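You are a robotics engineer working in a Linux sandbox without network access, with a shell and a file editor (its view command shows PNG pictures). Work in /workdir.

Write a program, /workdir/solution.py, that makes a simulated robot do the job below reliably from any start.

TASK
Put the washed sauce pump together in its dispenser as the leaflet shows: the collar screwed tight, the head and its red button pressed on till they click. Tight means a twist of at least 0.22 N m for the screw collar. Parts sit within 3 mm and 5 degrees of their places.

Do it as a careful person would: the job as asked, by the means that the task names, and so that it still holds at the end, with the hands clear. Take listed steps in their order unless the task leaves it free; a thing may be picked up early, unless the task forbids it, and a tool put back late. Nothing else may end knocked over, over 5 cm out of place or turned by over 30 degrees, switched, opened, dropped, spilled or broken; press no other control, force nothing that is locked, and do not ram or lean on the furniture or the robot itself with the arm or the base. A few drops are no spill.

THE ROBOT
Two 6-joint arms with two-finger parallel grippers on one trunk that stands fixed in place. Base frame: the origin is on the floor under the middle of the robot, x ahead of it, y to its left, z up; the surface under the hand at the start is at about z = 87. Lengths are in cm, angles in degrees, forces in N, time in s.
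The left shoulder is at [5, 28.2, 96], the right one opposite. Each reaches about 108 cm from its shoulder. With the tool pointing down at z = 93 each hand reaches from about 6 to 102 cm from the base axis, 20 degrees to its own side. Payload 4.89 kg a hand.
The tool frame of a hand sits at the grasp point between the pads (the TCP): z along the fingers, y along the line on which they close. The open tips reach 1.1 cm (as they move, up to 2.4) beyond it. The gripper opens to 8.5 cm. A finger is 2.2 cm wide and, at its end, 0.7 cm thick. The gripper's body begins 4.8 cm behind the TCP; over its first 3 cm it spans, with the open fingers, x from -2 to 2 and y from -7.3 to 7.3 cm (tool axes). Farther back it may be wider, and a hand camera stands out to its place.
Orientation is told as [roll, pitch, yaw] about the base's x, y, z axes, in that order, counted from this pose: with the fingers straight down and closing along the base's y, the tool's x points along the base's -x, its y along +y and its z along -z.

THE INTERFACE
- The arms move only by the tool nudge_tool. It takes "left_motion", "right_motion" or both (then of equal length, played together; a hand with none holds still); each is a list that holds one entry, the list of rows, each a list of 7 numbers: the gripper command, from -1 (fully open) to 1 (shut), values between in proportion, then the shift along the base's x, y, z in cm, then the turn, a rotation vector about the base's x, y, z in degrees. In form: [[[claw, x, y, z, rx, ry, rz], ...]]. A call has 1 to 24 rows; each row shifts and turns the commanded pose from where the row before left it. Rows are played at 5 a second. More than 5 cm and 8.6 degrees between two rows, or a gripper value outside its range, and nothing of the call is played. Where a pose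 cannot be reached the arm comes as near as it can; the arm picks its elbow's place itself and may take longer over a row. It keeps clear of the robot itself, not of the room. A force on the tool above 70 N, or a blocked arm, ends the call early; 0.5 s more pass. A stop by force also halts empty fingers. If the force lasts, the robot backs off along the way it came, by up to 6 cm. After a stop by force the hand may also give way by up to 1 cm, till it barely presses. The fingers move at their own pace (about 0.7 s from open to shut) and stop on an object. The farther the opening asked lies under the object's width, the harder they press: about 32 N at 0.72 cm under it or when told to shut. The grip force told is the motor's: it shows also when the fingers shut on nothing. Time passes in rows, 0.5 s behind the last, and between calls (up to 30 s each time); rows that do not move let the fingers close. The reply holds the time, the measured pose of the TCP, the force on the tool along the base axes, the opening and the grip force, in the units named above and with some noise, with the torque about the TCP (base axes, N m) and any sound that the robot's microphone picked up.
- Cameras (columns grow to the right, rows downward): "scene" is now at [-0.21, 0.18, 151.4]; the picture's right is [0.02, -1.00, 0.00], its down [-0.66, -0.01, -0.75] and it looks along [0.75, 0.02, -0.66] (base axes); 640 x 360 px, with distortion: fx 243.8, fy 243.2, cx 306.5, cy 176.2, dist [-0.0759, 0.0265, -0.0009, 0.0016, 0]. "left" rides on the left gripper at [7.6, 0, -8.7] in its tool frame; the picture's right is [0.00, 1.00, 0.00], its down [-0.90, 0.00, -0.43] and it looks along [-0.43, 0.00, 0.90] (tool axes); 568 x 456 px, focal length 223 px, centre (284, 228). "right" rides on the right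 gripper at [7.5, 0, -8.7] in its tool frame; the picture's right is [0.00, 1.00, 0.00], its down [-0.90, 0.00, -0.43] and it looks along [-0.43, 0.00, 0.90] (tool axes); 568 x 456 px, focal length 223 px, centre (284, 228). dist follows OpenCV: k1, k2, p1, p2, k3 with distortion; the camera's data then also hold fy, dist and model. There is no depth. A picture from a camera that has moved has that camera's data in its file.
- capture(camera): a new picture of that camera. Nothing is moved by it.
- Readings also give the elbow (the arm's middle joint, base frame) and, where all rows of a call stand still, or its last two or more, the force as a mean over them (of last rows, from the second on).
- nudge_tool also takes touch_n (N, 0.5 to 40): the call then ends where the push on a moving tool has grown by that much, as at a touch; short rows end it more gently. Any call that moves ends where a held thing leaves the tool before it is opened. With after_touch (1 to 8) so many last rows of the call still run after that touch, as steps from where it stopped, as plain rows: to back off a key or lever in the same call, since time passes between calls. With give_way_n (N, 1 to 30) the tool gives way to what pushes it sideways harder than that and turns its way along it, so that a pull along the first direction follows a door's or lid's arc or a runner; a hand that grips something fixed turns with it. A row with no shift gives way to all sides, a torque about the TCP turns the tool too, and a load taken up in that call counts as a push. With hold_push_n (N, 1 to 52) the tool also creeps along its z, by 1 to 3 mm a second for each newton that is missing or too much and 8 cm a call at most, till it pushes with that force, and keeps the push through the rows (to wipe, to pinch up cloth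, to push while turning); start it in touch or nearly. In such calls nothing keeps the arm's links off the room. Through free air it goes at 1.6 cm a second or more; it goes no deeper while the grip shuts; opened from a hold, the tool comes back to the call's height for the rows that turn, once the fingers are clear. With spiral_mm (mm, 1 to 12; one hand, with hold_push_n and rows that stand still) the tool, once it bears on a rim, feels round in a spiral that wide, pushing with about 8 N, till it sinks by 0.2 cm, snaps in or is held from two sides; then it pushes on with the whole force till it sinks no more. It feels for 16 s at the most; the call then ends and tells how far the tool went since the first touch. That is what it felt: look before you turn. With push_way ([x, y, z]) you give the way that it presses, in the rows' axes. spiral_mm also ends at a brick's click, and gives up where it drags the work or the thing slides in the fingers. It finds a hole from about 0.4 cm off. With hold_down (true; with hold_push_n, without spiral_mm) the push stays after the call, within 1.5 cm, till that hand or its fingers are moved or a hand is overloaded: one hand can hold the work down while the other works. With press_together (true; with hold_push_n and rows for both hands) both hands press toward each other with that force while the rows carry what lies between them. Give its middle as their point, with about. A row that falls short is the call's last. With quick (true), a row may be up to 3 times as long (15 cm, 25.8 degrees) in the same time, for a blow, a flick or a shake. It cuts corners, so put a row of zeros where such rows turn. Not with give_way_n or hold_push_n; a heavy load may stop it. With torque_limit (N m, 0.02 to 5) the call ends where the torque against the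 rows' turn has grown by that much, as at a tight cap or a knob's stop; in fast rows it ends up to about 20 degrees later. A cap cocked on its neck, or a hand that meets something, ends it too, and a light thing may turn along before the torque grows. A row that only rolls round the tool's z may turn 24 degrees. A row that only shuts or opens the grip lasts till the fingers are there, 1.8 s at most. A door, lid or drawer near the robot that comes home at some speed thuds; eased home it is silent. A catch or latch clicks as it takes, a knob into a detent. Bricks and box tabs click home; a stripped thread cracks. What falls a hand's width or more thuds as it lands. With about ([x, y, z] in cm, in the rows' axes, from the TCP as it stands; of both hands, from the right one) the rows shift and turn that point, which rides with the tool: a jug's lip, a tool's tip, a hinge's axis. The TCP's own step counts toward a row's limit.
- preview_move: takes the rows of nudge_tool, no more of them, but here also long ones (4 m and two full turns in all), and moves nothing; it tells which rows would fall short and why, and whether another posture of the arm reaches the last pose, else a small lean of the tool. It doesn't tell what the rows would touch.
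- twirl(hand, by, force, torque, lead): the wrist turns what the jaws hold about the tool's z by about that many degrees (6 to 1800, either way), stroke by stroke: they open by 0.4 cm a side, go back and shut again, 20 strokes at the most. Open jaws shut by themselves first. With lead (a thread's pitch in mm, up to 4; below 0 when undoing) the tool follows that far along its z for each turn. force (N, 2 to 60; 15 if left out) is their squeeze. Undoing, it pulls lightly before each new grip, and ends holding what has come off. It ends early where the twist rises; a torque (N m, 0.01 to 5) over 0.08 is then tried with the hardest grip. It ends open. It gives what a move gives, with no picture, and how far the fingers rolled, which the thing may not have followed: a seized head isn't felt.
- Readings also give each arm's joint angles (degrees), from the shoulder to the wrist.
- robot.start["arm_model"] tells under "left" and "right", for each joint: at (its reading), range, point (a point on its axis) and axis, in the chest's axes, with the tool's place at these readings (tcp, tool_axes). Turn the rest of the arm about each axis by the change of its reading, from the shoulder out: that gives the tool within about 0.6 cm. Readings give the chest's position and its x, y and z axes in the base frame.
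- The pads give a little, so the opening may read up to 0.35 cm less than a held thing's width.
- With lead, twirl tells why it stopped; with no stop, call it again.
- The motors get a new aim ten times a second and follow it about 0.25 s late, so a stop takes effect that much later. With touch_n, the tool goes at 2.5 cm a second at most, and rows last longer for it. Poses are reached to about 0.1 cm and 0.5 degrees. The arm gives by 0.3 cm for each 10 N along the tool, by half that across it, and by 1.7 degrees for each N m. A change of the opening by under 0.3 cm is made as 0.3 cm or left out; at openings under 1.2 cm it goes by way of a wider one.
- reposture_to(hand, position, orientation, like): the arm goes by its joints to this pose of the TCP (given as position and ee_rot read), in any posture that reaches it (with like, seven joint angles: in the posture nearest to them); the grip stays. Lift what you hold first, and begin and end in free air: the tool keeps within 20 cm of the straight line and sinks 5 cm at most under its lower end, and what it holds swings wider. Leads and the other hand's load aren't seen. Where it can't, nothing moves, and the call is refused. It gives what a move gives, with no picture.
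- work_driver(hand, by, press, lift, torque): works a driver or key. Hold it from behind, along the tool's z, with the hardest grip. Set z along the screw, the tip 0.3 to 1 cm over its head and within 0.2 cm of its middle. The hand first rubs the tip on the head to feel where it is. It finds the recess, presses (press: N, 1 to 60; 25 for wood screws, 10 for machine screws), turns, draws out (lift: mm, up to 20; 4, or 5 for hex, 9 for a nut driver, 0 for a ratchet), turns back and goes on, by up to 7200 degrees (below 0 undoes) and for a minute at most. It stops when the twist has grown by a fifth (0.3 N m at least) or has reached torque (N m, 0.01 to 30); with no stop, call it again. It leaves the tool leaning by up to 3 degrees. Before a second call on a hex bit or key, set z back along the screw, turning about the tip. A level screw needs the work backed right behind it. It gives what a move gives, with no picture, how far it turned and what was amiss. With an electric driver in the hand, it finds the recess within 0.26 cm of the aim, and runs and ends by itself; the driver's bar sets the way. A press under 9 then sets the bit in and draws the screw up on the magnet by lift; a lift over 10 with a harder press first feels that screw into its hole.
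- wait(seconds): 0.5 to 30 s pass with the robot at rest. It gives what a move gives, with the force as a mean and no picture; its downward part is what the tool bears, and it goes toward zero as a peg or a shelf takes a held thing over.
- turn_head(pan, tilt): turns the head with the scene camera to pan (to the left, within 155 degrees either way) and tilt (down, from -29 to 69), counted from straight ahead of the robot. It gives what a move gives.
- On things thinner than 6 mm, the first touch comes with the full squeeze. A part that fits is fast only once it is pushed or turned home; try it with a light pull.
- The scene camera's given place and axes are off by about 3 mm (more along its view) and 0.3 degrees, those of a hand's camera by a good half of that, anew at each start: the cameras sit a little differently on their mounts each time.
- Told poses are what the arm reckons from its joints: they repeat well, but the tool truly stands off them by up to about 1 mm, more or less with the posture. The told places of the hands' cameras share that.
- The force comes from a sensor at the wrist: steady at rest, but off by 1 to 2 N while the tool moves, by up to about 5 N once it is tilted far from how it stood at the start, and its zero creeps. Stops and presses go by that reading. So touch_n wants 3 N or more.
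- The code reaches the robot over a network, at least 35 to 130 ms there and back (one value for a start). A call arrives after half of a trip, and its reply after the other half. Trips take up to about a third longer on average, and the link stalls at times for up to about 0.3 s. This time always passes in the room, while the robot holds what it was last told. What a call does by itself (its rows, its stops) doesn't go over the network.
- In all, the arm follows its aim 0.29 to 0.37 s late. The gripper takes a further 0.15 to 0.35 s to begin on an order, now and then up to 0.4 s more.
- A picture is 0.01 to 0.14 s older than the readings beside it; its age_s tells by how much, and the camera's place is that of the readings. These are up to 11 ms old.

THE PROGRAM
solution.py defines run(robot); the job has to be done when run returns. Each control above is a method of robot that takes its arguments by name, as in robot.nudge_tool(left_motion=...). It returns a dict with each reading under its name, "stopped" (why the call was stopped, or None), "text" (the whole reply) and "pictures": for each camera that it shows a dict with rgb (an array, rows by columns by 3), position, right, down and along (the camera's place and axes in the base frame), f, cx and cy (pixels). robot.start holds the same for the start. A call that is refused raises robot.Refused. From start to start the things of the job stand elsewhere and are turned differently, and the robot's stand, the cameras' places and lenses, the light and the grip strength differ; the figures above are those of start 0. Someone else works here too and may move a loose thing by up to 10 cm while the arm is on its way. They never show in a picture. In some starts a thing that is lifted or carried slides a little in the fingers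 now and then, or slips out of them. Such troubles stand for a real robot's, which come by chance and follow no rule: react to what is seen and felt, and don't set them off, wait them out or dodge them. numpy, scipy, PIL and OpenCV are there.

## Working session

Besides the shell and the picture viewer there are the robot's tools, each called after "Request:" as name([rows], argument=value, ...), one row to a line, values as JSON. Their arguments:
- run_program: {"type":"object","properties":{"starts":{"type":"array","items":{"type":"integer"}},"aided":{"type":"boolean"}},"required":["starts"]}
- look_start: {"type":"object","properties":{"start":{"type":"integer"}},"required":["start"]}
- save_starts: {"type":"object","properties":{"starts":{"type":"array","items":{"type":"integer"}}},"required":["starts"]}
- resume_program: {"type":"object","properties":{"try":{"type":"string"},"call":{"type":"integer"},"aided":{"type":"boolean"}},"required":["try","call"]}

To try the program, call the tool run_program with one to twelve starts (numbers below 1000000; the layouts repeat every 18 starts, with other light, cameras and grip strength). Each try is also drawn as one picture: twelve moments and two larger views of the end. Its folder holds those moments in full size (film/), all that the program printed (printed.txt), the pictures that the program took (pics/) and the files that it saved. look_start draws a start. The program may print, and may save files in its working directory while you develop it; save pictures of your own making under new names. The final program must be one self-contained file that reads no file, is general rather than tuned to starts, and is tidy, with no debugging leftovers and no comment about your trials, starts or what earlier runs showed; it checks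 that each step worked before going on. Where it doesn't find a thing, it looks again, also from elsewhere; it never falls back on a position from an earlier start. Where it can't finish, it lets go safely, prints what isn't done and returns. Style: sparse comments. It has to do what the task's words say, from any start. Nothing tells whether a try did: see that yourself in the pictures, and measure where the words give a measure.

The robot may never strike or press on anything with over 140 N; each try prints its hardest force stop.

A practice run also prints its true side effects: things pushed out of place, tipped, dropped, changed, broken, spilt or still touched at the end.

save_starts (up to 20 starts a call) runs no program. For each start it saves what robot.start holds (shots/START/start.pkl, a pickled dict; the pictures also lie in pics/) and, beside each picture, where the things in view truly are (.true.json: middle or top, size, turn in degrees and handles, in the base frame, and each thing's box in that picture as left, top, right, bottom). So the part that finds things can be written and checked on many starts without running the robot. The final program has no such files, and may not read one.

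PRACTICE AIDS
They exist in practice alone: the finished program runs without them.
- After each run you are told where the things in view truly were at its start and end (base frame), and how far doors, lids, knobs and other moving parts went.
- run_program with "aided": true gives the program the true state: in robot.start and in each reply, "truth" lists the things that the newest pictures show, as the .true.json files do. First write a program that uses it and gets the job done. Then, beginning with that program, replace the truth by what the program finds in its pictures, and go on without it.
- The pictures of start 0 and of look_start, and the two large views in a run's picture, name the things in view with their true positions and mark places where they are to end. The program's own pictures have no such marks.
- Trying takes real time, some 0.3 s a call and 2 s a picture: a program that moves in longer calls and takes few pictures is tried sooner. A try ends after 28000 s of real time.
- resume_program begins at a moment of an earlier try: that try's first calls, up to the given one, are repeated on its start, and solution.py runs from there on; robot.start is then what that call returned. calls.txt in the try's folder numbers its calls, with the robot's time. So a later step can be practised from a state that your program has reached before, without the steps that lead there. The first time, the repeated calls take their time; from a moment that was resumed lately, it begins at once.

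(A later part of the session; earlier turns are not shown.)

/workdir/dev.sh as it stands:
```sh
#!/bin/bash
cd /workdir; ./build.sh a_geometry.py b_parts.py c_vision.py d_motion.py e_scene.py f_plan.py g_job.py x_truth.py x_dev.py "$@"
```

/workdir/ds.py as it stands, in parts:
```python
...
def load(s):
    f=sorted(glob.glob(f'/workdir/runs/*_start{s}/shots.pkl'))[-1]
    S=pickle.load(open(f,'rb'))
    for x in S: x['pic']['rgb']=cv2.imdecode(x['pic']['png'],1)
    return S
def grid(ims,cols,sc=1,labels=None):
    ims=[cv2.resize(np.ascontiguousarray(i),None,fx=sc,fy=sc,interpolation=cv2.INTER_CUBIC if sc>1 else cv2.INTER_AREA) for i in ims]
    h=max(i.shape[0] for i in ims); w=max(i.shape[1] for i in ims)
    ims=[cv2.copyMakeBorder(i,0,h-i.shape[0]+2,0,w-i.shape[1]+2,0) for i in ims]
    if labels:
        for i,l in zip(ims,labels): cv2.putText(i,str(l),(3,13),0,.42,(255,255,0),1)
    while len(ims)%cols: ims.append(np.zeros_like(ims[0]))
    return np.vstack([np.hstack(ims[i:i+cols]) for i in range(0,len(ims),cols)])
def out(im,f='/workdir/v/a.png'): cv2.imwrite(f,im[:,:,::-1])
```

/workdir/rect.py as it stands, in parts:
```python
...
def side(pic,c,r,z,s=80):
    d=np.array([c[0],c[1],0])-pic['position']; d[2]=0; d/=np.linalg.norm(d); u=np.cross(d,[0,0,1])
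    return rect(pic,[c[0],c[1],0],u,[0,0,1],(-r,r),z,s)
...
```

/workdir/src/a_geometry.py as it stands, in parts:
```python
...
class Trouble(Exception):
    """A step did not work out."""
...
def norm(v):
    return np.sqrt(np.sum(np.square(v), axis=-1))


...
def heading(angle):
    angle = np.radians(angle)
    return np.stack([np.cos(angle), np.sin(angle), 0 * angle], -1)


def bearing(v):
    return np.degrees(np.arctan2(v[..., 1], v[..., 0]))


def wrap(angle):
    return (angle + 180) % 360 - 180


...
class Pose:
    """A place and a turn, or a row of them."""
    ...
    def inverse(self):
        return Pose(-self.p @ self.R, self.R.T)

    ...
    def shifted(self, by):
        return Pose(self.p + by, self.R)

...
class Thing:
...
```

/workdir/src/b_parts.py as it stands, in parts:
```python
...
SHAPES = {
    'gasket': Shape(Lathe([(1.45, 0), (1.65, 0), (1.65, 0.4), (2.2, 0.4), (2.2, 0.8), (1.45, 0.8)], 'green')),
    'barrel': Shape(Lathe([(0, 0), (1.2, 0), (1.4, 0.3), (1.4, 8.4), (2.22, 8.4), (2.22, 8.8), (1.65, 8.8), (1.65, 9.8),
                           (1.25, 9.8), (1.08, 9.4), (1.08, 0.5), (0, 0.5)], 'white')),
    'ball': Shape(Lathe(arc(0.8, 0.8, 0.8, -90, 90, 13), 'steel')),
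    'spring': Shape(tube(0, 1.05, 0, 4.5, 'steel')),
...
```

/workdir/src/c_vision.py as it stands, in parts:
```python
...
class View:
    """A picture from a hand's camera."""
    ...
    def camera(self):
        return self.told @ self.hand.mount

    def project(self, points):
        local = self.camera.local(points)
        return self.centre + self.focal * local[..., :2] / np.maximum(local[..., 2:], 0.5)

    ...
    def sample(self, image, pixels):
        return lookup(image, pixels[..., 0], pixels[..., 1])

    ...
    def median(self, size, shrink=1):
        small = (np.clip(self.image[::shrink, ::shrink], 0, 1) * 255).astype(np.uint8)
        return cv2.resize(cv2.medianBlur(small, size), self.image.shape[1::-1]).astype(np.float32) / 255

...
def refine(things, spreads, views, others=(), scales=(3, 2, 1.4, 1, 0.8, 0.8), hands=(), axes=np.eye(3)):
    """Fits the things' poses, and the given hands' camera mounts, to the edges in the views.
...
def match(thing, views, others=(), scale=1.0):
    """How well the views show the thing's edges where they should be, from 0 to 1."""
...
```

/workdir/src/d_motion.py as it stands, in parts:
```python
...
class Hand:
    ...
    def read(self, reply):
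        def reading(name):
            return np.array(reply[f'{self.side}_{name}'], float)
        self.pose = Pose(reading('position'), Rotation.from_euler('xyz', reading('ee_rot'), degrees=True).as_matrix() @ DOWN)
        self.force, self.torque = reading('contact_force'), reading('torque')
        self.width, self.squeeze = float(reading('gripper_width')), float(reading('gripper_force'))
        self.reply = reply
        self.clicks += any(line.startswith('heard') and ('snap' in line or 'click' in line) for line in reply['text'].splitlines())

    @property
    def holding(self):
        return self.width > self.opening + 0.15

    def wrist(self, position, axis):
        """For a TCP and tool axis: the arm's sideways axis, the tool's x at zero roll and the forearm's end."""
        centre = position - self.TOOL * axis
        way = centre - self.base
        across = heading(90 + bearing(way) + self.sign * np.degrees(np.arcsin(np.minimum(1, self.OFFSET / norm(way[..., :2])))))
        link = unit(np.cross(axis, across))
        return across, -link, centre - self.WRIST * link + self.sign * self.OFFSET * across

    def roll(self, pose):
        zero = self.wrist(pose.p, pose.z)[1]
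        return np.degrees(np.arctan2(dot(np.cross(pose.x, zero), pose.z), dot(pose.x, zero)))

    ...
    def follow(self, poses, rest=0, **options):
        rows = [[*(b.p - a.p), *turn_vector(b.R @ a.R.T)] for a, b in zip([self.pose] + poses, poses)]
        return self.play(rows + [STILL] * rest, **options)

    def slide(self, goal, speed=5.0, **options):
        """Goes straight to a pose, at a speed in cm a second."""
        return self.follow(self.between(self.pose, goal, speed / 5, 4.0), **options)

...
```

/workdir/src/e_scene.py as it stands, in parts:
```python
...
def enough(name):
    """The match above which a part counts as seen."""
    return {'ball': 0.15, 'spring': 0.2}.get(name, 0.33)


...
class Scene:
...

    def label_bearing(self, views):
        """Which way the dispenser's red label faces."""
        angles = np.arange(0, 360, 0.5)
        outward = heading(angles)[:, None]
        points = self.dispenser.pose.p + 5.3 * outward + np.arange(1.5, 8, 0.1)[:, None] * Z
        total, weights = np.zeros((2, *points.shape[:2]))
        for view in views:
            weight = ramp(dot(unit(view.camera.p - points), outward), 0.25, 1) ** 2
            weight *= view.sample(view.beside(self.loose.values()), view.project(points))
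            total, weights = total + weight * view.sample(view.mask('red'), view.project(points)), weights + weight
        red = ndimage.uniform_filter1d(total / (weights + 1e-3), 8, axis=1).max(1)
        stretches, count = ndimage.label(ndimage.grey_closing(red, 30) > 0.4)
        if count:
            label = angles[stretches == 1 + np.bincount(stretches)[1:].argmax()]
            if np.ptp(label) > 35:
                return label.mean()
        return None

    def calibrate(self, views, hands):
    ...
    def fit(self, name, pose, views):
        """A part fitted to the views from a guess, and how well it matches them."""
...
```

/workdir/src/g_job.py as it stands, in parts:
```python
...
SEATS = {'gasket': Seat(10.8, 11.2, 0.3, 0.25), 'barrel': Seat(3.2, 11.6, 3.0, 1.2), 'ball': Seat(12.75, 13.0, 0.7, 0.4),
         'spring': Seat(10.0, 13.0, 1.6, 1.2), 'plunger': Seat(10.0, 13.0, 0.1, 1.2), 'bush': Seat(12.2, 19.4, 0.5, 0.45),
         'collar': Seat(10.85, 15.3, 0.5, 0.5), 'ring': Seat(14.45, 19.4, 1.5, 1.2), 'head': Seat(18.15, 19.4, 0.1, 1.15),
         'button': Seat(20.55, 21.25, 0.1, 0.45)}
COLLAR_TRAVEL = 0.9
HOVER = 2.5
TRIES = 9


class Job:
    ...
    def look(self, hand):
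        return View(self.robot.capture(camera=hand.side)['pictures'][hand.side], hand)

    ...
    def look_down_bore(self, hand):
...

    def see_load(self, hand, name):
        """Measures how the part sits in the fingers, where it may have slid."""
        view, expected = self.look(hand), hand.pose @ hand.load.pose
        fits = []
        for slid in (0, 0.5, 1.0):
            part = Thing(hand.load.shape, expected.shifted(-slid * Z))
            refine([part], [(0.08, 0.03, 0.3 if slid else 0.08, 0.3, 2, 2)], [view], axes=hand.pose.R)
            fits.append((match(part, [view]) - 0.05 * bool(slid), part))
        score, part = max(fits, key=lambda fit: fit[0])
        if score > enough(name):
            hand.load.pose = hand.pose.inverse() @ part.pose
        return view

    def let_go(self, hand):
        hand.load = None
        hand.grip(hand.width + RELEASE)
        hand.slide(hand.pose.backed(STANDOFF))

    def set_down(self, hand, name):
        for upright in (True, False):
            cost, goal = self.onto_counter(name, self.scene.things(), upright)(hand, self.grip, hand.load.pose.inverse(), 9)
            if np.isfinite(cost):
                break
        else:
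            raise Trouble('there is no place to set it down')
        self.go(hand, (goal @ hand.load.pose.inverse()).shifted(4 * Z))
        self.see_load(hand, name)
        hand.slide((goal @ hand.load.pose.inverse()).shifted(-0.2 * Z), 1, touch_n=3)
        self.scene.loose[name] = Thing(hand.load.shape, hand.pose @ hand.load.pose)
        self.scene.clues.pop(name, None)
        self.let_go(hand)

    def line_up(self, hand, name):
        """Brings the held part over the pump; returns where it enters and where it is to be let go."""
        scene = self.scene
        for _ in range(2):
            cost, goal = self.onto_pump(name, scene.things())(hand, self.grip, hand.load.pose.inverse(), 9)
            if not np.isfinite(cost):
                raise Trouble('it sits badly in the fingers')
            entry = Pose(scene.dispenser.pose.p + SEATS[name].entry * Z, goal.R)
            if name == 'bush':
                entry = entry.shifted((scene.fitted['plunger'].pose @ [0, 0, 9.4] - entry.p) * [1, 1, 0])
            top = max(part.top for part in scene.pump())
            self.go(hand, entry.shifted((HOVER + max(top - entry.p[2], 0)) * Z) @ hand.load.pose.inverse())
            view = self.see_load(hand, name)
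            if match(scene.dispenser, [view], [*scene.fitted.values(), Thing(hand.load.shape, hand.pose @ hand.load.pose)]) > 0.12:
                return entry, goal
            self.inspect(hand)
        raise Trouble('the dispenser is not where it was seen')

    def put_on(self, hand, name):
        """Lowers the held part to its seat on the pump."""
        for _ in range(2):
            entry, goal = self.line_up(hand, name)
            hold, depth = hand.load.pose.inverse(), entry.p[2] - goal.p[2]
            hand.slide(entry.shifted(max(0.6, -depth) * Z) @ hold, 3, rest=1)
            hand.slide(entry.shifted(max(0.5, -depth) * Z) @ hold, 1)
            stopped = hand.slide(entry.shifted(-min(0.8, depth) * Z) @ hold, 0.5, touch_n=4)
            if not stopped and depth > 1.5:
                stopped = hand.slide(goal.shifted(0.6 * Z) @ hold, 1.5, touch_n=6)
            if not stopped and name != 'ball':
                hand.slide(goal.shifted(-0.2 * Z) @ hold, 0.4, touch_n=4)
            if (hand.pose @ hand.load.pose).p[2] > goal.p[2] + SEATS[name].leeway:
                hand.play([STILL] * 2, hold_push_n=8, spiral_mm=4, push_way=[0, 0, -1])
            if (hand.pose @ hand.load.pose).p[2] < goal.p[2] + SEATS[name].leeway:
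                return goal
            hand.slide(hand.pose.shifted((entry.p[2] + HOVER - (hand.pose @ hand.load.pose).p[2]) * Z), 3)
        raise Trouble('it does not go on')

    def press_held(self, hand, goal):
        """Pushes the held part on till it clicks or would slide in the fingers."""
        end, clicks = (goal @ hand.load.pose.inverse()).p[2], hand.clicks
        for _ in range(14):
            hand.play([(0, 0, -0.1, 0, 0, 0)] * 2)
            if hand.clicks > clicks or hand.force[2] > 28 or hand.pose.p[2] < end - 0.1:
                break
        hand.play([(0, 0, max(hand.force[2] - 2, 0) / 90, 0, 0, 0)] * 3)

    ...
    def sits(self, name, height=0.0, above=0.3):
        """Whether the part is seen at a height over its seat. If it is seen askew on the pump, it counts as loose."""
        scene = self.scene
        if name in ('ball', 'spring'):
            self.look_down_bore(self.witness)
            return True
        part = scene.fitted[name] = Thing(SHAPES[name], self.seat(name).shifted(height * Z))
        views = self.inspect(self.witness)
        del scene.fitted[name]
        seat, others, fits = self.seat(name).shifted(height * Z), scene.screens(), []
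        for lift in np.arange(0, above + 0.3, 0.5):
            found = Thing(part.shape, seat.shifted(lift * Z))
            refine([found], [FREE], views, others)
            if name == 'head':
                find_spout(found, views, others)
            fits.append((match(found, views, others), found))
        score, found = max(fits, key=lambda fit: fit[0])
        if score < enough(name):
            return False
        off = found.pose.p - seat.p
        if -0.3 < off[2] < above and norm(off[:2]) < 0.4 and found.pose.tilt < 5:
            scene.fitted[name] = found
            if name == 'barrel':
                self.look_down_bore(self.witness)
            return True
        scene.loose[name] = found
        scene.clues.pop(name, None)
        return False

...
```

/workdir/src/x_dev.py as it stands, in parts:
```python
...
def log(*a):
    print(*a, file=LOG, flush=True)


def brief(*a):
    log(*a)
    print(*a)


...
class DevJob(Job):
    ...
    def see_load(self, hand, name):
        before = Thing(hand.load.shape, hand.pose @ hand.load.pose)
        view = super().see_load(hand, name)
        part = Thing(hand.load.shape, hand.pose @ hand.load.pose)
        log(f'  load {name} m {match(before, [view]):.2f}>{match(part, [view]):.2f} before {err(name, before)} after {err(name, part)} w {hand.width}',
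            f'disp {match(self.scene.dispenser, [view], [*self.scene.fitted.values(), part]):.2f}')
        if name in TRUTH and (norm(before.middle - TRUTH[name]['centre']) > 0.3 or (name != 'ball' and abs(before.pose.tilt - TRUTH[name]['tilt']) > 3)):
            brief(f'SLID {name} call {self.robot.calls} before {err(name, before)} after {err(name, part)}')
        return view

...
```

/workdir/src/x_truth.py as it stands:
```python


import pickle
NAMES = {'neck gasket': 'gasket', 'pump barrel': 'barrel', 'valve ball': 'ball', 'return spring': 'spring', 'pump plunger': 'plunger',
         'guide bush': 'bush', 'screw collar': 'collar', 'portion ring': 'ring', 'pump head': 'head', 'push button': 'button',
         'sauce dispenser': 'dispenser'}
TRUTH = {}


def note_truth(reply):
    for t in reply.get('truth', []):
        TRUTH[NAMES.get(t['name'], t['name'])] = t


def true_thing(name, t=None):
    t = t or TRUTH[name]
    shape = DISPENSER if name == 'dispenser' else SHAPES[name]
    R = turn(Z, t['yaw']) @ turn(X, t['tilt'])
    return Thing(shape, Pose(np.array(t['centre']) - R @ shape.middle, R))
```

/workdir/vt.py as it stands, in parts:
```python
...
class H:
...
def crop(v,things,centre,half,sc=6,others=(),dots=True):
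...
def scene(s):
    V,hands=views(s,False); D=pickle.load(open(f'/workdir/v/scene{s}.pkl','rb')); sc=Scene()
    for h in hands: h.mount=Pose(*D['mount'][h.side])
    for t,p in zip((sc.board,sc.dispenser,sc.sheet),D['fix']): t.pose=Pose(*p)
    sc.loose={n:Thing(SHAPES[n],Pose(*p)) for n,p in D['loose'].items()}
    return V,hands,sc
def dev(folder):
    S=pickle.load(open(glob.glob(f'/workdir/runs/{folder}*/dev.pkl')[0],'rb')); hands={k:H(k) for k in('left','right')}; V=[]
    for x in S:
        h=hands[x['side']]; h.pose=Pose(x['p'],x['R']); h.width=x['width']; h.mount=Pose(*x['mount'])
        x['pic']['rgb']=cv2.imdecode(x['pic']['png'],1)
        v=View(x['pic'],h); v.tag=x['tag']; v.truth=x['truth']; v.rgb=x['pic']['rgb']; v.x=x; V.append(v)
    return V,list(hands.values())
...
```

View /workdir/v/a.png

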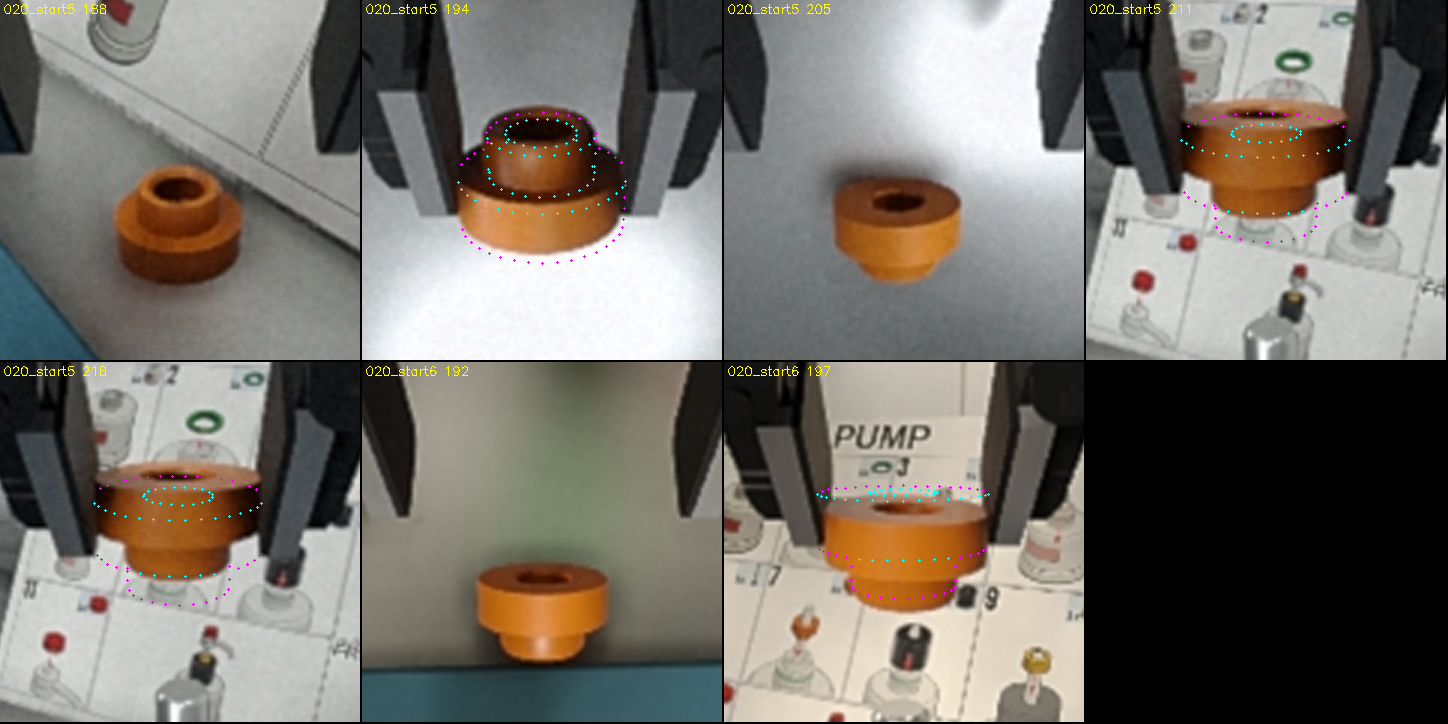

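```bash
cd /workdir; cat > t14.py <<'E'
from vt import *
ims=[];lab=[]
for r in sorted(glob.glob('runs/020_*')):
    r=r[5:]
    V,hands=dev(r); B=[v for v in V if v.x['why']=='look_down_bore']
    for v in B:
        foot=v.x['dispenser']; axis=np.array([*v.x['fitted']['barrel'][0][:2],foot[2]])
        ims.append(crop(v,[],axis+10*Z,32,3)); lab.append(f"{r[4:]} {v.tag} {v.hand.side[0]}")
        def ring(r,z): 
            return np.median(v.sample(v.image.mean(2),v.project(axis+z*Z+np.multiply.outer(r,heading(np.arange(0,360,10))).reshape(-1,3))))
        rim=ring(np.array([1.45]),13)
        print(r,v.tag,f'rim {rim:.2f}',np.array([ring(np.array([x]),4.4) for x in np.arange(0,2.3,0.15)])/rim)
out(grid(ims,6,labels=lab))
E
python3 t14.py
```

```text
020_start0 barrel rim 0.58 [0.04 0.04 0.03 0.03 0.02 0.06 0.13 0.15 0.33 0.4  0.42 0.46 0.56 0.81 0.95 0.98]
020_start0 ball rim 0.73 [0.24 0.24 0.23 0.21 0.19 0.18 0.13 0.16 0.3  0.36 0.42 0.5  0.6  0.71 0.89 0.98]
020_start0 spring rim 0.67 [0.15 0.15 0.18 0.22 0.23 0.22 0.19 0.21 0.23 0.3  0.42 0.48 0.57 0.75 0.91 0.98]
020_start16 barrel rim 0.70 [0.05 0.05 0.05 0.04 0.03 0.05 0.12 0.09 0.31 0.43 0.46 0.48 0.58 0.67 0.9  0.97]
020_start16 ball rim 0.71 [0.34 0.31 0.28 0.25 0.21 0.17 0.14 0.08 0.29 0.38 0.42 0.48 0.57 0.66 0.85 0.97]
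020_start16 spring rim 0.72 [0.22 0.21 0.26 0.28 0.28 0.27 0.25 0.28 0.31 0.39 0.48 0.52 0.58 0.69 0.83 1.  ]
020_start3 barrel rim 0.67 [0.05 0.05 0.04 0.04 0.03 0.06 0.12 0.13 0.3  0.42 0.45 0.5  0.58 0.73 0.9  0.96]
020_start3 ball rim 0.78 [0.3  0.3  0.28 0.25 0.2  0.19 0.14 0.15 0.32 0.4  0.45 0.51 0.56 0.68 0.88 0.99]
020_start3 spring rim 0.76 [0.2  0.21 0.26 0.27 0.28 0.25 0.27 0.29 0.3  0.42 0.5  0.53 0.58 0.68 0.87 0.99]
020_start4 barrel rim 0.67 [0.05 0.05 0.05 0.04 0.04 0.1  0.14 0.18 0.37 0.46 0.5  0.53 0.66 0.79 0.92 0.96]
020_start4 ball rim 0.71 [0.38 0.32 0.26 0.24 0.21 0.19 0.13 0.14 0.29 0.4  0.45 0.52 0.58 0.72 0.9  0.97]
020_start4 spring rim 0.77 [0.3  0.24 0.23 0.28 0.29 0.27 0.24 0.29 0.36 0.4  0.51 0.54 0.59 0.71 0.88 0.95]
020_start5 barrel rim 0.65 [0.04 0.04 0.04 0.04 0.03 0.07 0.17 0.12 0.36 0.45 0.46 0.51 0.63 0.73 0.86 0.96]
020_start5 ball rim 0.75 [0.25 0.31 0.26 0.23 0.2  0.19 0.18 0.13 0.33 0.41 0.43 0.5  0.61 0.72 0.91 0.98]
020_start5 spring rim 0.65 [0.27 0.17 0.15 0.21 0.22 0.2  0.16 0.2  0.27 0.35 0.42 0.46 0.56 0.69 0.89 0.97]
020_start6 barrel rim 0.62 [0.06 0.04 0.03 0.02 0.02 0.06 0.09 0.1  0.3  0.41 0.44 0.49 0.54 0.69 0.96 1.  ]
020_start6 ball rim 0.66 [0.18 0.19 0.18 0.16 0.14 0.12 0.08 0.08 0.3  0.38 0.4  0.46 0.54 0.74 0.96 1.  ]
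020_start6 spring rim 0.64 [0.38 0.16 0.12 0.16 0.18 0.16 0.13 0.16 0.19 0.36 0.48 0.49 0.56 0.8  0.96 1.  ]
```

View /workdir/v/a.png

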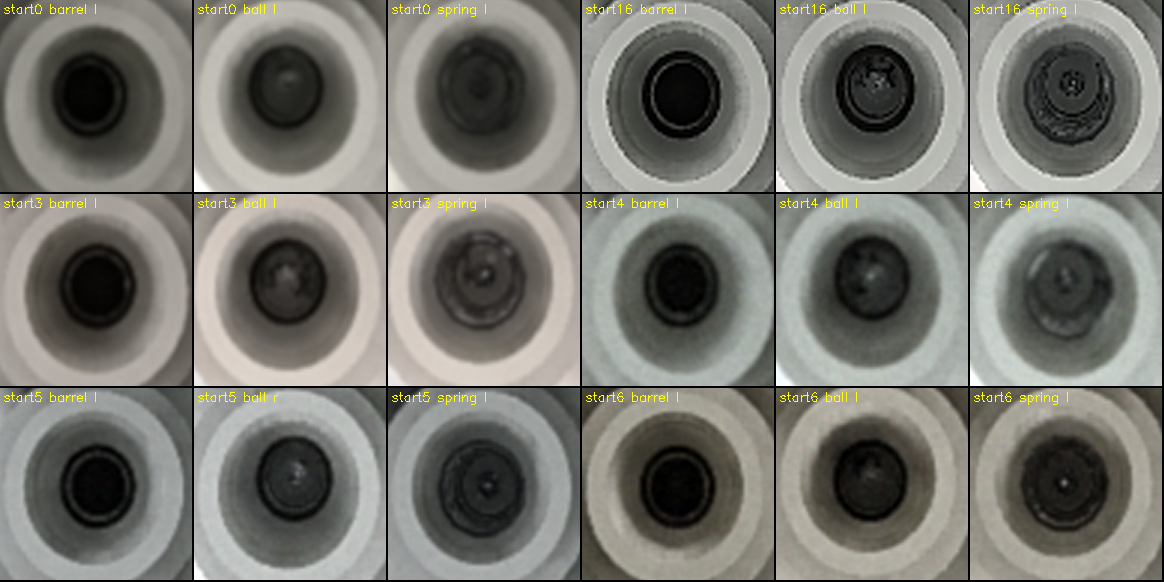

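```bash
cd /workdir; cat > mk_loads.py <<'E'
from vt import *
import os
f='v/loads.pkl'
D=pickle.load(open(f,'rb')) if os.path.exists(f) else {}
for r in sorted(glob.glob('runs/0[2-9]*')):
    r=r[5:]
    if r in D or not os.path.exists(f'runs/{r}/dev.pkl'): continue
    S=pickle.load(open(f'runs/{r}/dev.pkl','rb'))
    D[r]=[x for x in S if x['why'] in('see_load','look_down_bore','find_label')]
pickle.dump(D,open(f,'wb'))
E
python3 mk_loads.py; cat >> vt.py <<'E'
def mkview(x):
    h=H(x['side']); h.pose=Pose(x['p'],x['R']); h.width=x['width']; h.mount=Pose(*x['mount'])
    pic=dict(x['pic']); pic['rgb']=cv2.imdecode(pic['png'],1)
    v=View(pic,h); v.tag=x['tag']; v.truth=x['truth']; v.rgb=pic['rgb']; v.x=x; return v
E
cat > t15.py <<'E'
from vt import *
D=pickle.load(open('v/loads.pkl','rb'))
def A(load,view,name):
    fits=[]
    for slid in (0,0.5,1.0):
        part=Thing(load.shape,load.pose.shifted(-slid*Z))
        refine([part],[(0.08,0.03,0.3 if slid else 0.08,0.3,2,2)],[view],axes=view.tool.R)
        fits.append((match(part,[view])-0.05*bool(slid),part))
    s,p=max(fits,key=lambda f:f[0])
    return (p,s) if s>enough(name) else (load,s)
def B(load,view,name,wide=(0.15,0.03,0.25,0.3,3,2)):
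    tight=Thing(load.shape,load.pose)
    refine([tight],[(0.08,0.03,0.08,0.3,1.5,2)],[view],axes=view.tool.R)
    fits=[(match(tight,[view])+0.04,tight)]
    for shift in (-0.45*Z,-0.9*Z,0.35*view.camera.y,-0.35*view.camera.y):
        part=Thing(load.shape,load.pose.shifted(shift))
        refine([part],[wide],[view],axes=view.tool.R)
        fits.append((match(part,[view]),part))
    s,p=max(fits,key=lambda f:f[0])
    return (p,s) if s>enough(name)*0.7 else (load,s)
M=[A,B]
rows=[]
for r,S in D.items():
    for x in S:
        if x['why']!='see_load' or not x['truth']: continue
        v=mkview(x); n=x['tag']; load=Thing(SHAPES[n],v.tool@Pose(*x['load']))
        t=np.array(x['truth'][n]['centre'],float)+np.array([*(x['dispenser'][:2]-x['truth']['dispenser']['centre'][:2]),0])
        o=[(load,0)]+[m(load,v,n) for m in M]
        e=[(norm((p.middle-t)[:2]),(p.middle-t)[2],s) for p,s in o]; rows.append(e)
        if max(max(a[0]/.17,abs(a[1])/.25) for a in e)>1: print(r,x['call'],n,f'lean {180-v.tool.tilt:.0f} true tilt',x['truth'][n]['tilt'],' | '.join(f'{a:.2f} {b:+.2f} m{s:.2f} t{p.pose.tilt:.0f}' for (a,b,s),(p,_) in zip(e,o)))
print(np.sqrt((np.array(rows)[...,:2]**2).mean(0)).round(3))
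E
python3 t15.py
```

```text
020_start0 312 head lean 30 true tilt 3 0.22 -0.06 m0.00 t0 | 0.10 -0.04 m0.49 t1 | 0.10 -0.04 m0.54 t1
020_start16 152 plunger lean 0 true tilt 0 0.05 +0.82 m0.00 t0 | 0.06 +0.18 m0.50 t2 | 0.08 +0.15 m0.55 t2
020_start3 201 collar lean 0 true tilt 0 0.06 +0.32 m0.00 t0 | 0.08 +0.05 m0.42 t1 | 0.08 +0.05 m0.46 t1
020_start4 312 head lean 0 true tilt 0 0.23 +0.00 m0.00 t0 | 0.12 +0.04 m0.48 t0 | 0.12 +0.04 m0.52 t0
020_start5 74 barrel lean 10 true tilt 0 0.04 +0.62 m0.00 t0 | 0.06 -0.02 m0.51 t0 | 0.06 -0.03 m0.56 t0
020_start5 138 spring lean 30 true tilt 1 0.09 +0.25 m0.00 t0 | 0.09 +0.25 m0.20 t0 | 0.04 +0.13 m0.24 t1
020_start5 211 bush lean 40 true tilt 3 0.32 -0.31 m0.00 t0 | 0.32 -0.31 m0.07 t0 | 0.02 +0.00 m0.28 t2
020_start5 218 bush lean 40 true tilt 3 0.30 -0.33 m0.00 t0 | 0.30 -0.33 m0.08 t0 | 0.06 -0.02 m0.29 t3
020_start5 337 head lean 0 true tilt 1 0.20 +0.04 m0.00 t0 | 0.02 +0.08 m0.45 t0 | 0.02 +0.08 m0.49 t0
020_start6 171 plunger lean 0 true tilt 1 0.05 +0.36 m0.00 t1 | 0.12 +0.30 m0.54 t1 | 0.11 +0.30 m0.58 t1
020_start6 197 bush lean 50 true tilt 4 0.30 +0.36 m0.00 t0 | 0.30 +0.36 m0.24 t0 | 0.04 +0.02 m0.34 t2
[[0.12 0.17]
 [0.1  0.11]
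 [0.08 0.07]]
```

```bash
cd /workdir; cat > t16.py <<'E'
from vt import *
D=pickle.load(open('v/loads.pkl','rb'))
R={}
for r,S in D.items():
    for x in S:
        if x['why']!='look_down_bore': continue
        v=mkview(x); b=Pose(*x['fitted']['barrel']); b=Pose(b@[0,0,9.8]-9.8*Z)
        grey=v.image.mean(2); C=b@np.array([(i,j,1.2) for i in np.arange(-.3,.31,.06) for j in np.arange(-.3,.31,.06)])
        ring=lambda rad,c=C: v.sample(grey,v.project(c[:,None]+rad*heading(np.arange(0,360,10))))
        rim=np.median(ring(1.45,b@[[0,0,9.8]]))
        k=np.percentile(ring(1.25)/ring(1.0),25,axis=1); i=k.argmax()
        R.setdefault(x['tag'],[]).append((np.median(ring(0.35))/rim,np.median(ring(0.35))/np.median(ring(1.6)),k.max(),np.median(ring(1.25)/ring(1.0),axis=1).max()))
for k,v in R.items(): v=np.array(v); print(k,len(v),'min',v.min(0),'med',np.median(v,0),'max',v.max(0))
E
python3 t16.py
```

```text
barrel 6 min [0.03 0.05 2.75 2.98] med [0.04 0.07 3.21 3.67] max [0.04 0.09 4.27 5.64]
ball 6 min [0.16 0.33 2.49 2.7 ] med [0.23 0.47 3.11 3.4 ] max [0.26 0.53 5.55 6.47]
spring 6 min [0.16 0.33 1.22 1.47] med [0.23 0.48 1.4  1.66] max [0.28 0.53 1.8  2.01]
```

```bash
cd /workdir; cat > ed.py <<'E'
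def sub(f,a,b):
    f='/workdir/src/'+f; s=open(f).read(); assert s.count(a)==1,(f,s.count(a),a); open(f,'w').write(s.replace(a,b))
def swap(f,start,end,new):
    f='/workdir/src/'+f; s=open(f).read(); assert s.count(start)==1,(f,start); i=s.index(start); j=s.index(end,i+len(start)) if end else len(s)
    open(f,'w').write(s[:i]+new+s[j:])
E
python3 - <<'E'
from ed import *
f='g_job.py'
swap(f,'    def see_load(','    def let_go(','''    def see_load(self, hand, name):
        """Measures how the part sits in the fingers, where it may have slid."""
        view, fits = self.look(hand), []
        for shift in (0 * Z, -0.45 * Z, -0.9 * Z, 0.35 * view.camera.y, -0.35 * view.camera.y):
            part = Thing(hand.load.shape, hand.carried.pose.shifted(shift))
            spread = (0.15, 0.03, 0.25, 0.3, 3, 2) if fits else (0.08, 0.03, 0.08, 0.3, 1.5, 2)
            refine([part], [spread], [view], axes=hand.pose.R)
            fits.append((match(part, [view]) - (0.04 if fits else 0), part))
        score, part = max(fits, key=lambda fit: fit[0])
        if score > 0.6 * enough(name):
            hand.load.pose = hand.pose.inverse() @ part.pose
        return view

''')
swap(f,'    def put_on(','    def press_held(','''    def put_on(self, hand, name):
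        """Lowers the held part to its seat on the pump; where it catches on a rim, it is tried a little to each side."""
        for _ in range(2):
            entry, goal = self.line_up(hand, name)
            hold, depth = hand.load.pose.inverse(), entry.p[2] - goal.p[2]
            hand.slide(entry.shifted(max(0.6, -depth) * Z) @ hold, 3, rest=1)
            hand.slide(entry.shifted(max(0.5, -depth) * Z) @ hold, 1)
            if name == 'ball':
                return goal
            way = [(entry.shifted(-0.8 * Z), 0.5), (goal.shifted(0.6 * Z), 1.5)] if depth > 1.5 else []
            for aside, next_aside in zip(PECKS, np.roll(PECKS, -1, 0)):
                for pose, speed in [*way, (goal.shifted(-0.2 * Z), 0.4)]:
                    if pose.p[2] < hand.carried.pose.p[2] and hand.slide(pose.shifted(aside) @ hold, speed, touch_n=4):
                        break
                if hand.carried.pose.p[2] < goal.p[2] + SEATS[name].leeway:
                    return goal
                hand.follow([hand.pose.shifted(0.5 * Z + share * (next_aside - aside)) for share in (0, 0, 1)], rest=1)
            hand.slide(hand.pose.shifted((entry.p[2] + HOVER - hand.carried.pose.p[2]) * Z), 3)
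        raise Trouble('it does not go on')

''')
sub(f,'HOVER = 2.5\n','HOVER = 2.5\nPECKS = np.concatenate([[0 * Z], 0.22 * heading(np.array([0, 180, 60, 240, 120, 300])), 0.45 * heading(np.arange(20, 360, 45))])\n')
sub(f,'self.scene.loose[name] = Thing(hand.load.shape, hand.pose @ hand.load.pose)','self.scene.loose[name] = hand.carried')
sub(f,'Thing(hand.load.shape, hand.pose @ hand.load.pose)]) > 0.12','hand.carried]) > 0.12')
sub(f,'''            self.look_down_bore(self.witness)
            return True
        part''','''            return scene.bore_holds(name, self.look_down_bore(self.witness))
        part''')
sub(f,'''            if name == 'barrel':
                self.look_down_bore(self.witness)
''','')
sub('d_motion.py','''    def wrist(self''','''    @property
    def carried(self):
        return Thing(self.load.shape, self.pose @ self.load.pose)

    def wrist(self''')
sub('e_scene.py','''    def label_bearing(''','''    def bore_holds(self, name, view):
        """From above, the empty bore ends in black; the ball is lighter and has a dark ring round it, which the spring hides."""
        grid = np.arange(-0.3, 0.31, 0.06)
        centres = self.fitted['barrel'].pose @ [0, 0, 9.8] + [(x, y, -8.6) for x in grid for y in grid]
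        middle, ring, beyond, wall = (view.sample(view.image.mean(2), view.project(centres[:, None] + radius * heading(np.arange(0, 360, 10))))
                                      for radius in (0.35, 1.0, 1.25, 1.6))
        if name == 'ball':
            return np.median(middle) > 0.18 * np.median(wall)
        return np.percentile(beyond / (ring + 1e-3), 25, axis=1).max() < 2.15

    def label_bearing(''')
sub('e_scene.py','''            if np.ptp(label) > 35:
                return label.mean()
''','''            if np.ptp(label) > 35:
                square = bearing(-self.board.pose.x)
                return square if abs(wrap(label.mean() - square)) < 6 else label.mean()
''')
sub('e_scene.py','''"""Which way the dispenser's red label faces."""''','''"""Which way the dispenser's red label faces; if that is square to the board, the board's edges tell it more finely."""''')
sub('x_dev.py',"(name != 'ball' and abs(before.pose.tilt - TRUTH[name]['tilt']) > 3)","(name != 'ball' and 4 < abs(before.pose.tilt - TRUTH[name]['tilt']) < 170)")
sub('x_dev.py',"            brief(f'SLID","            log(f'SLID")
E
./dev.sh
```

```text
(no output)
```

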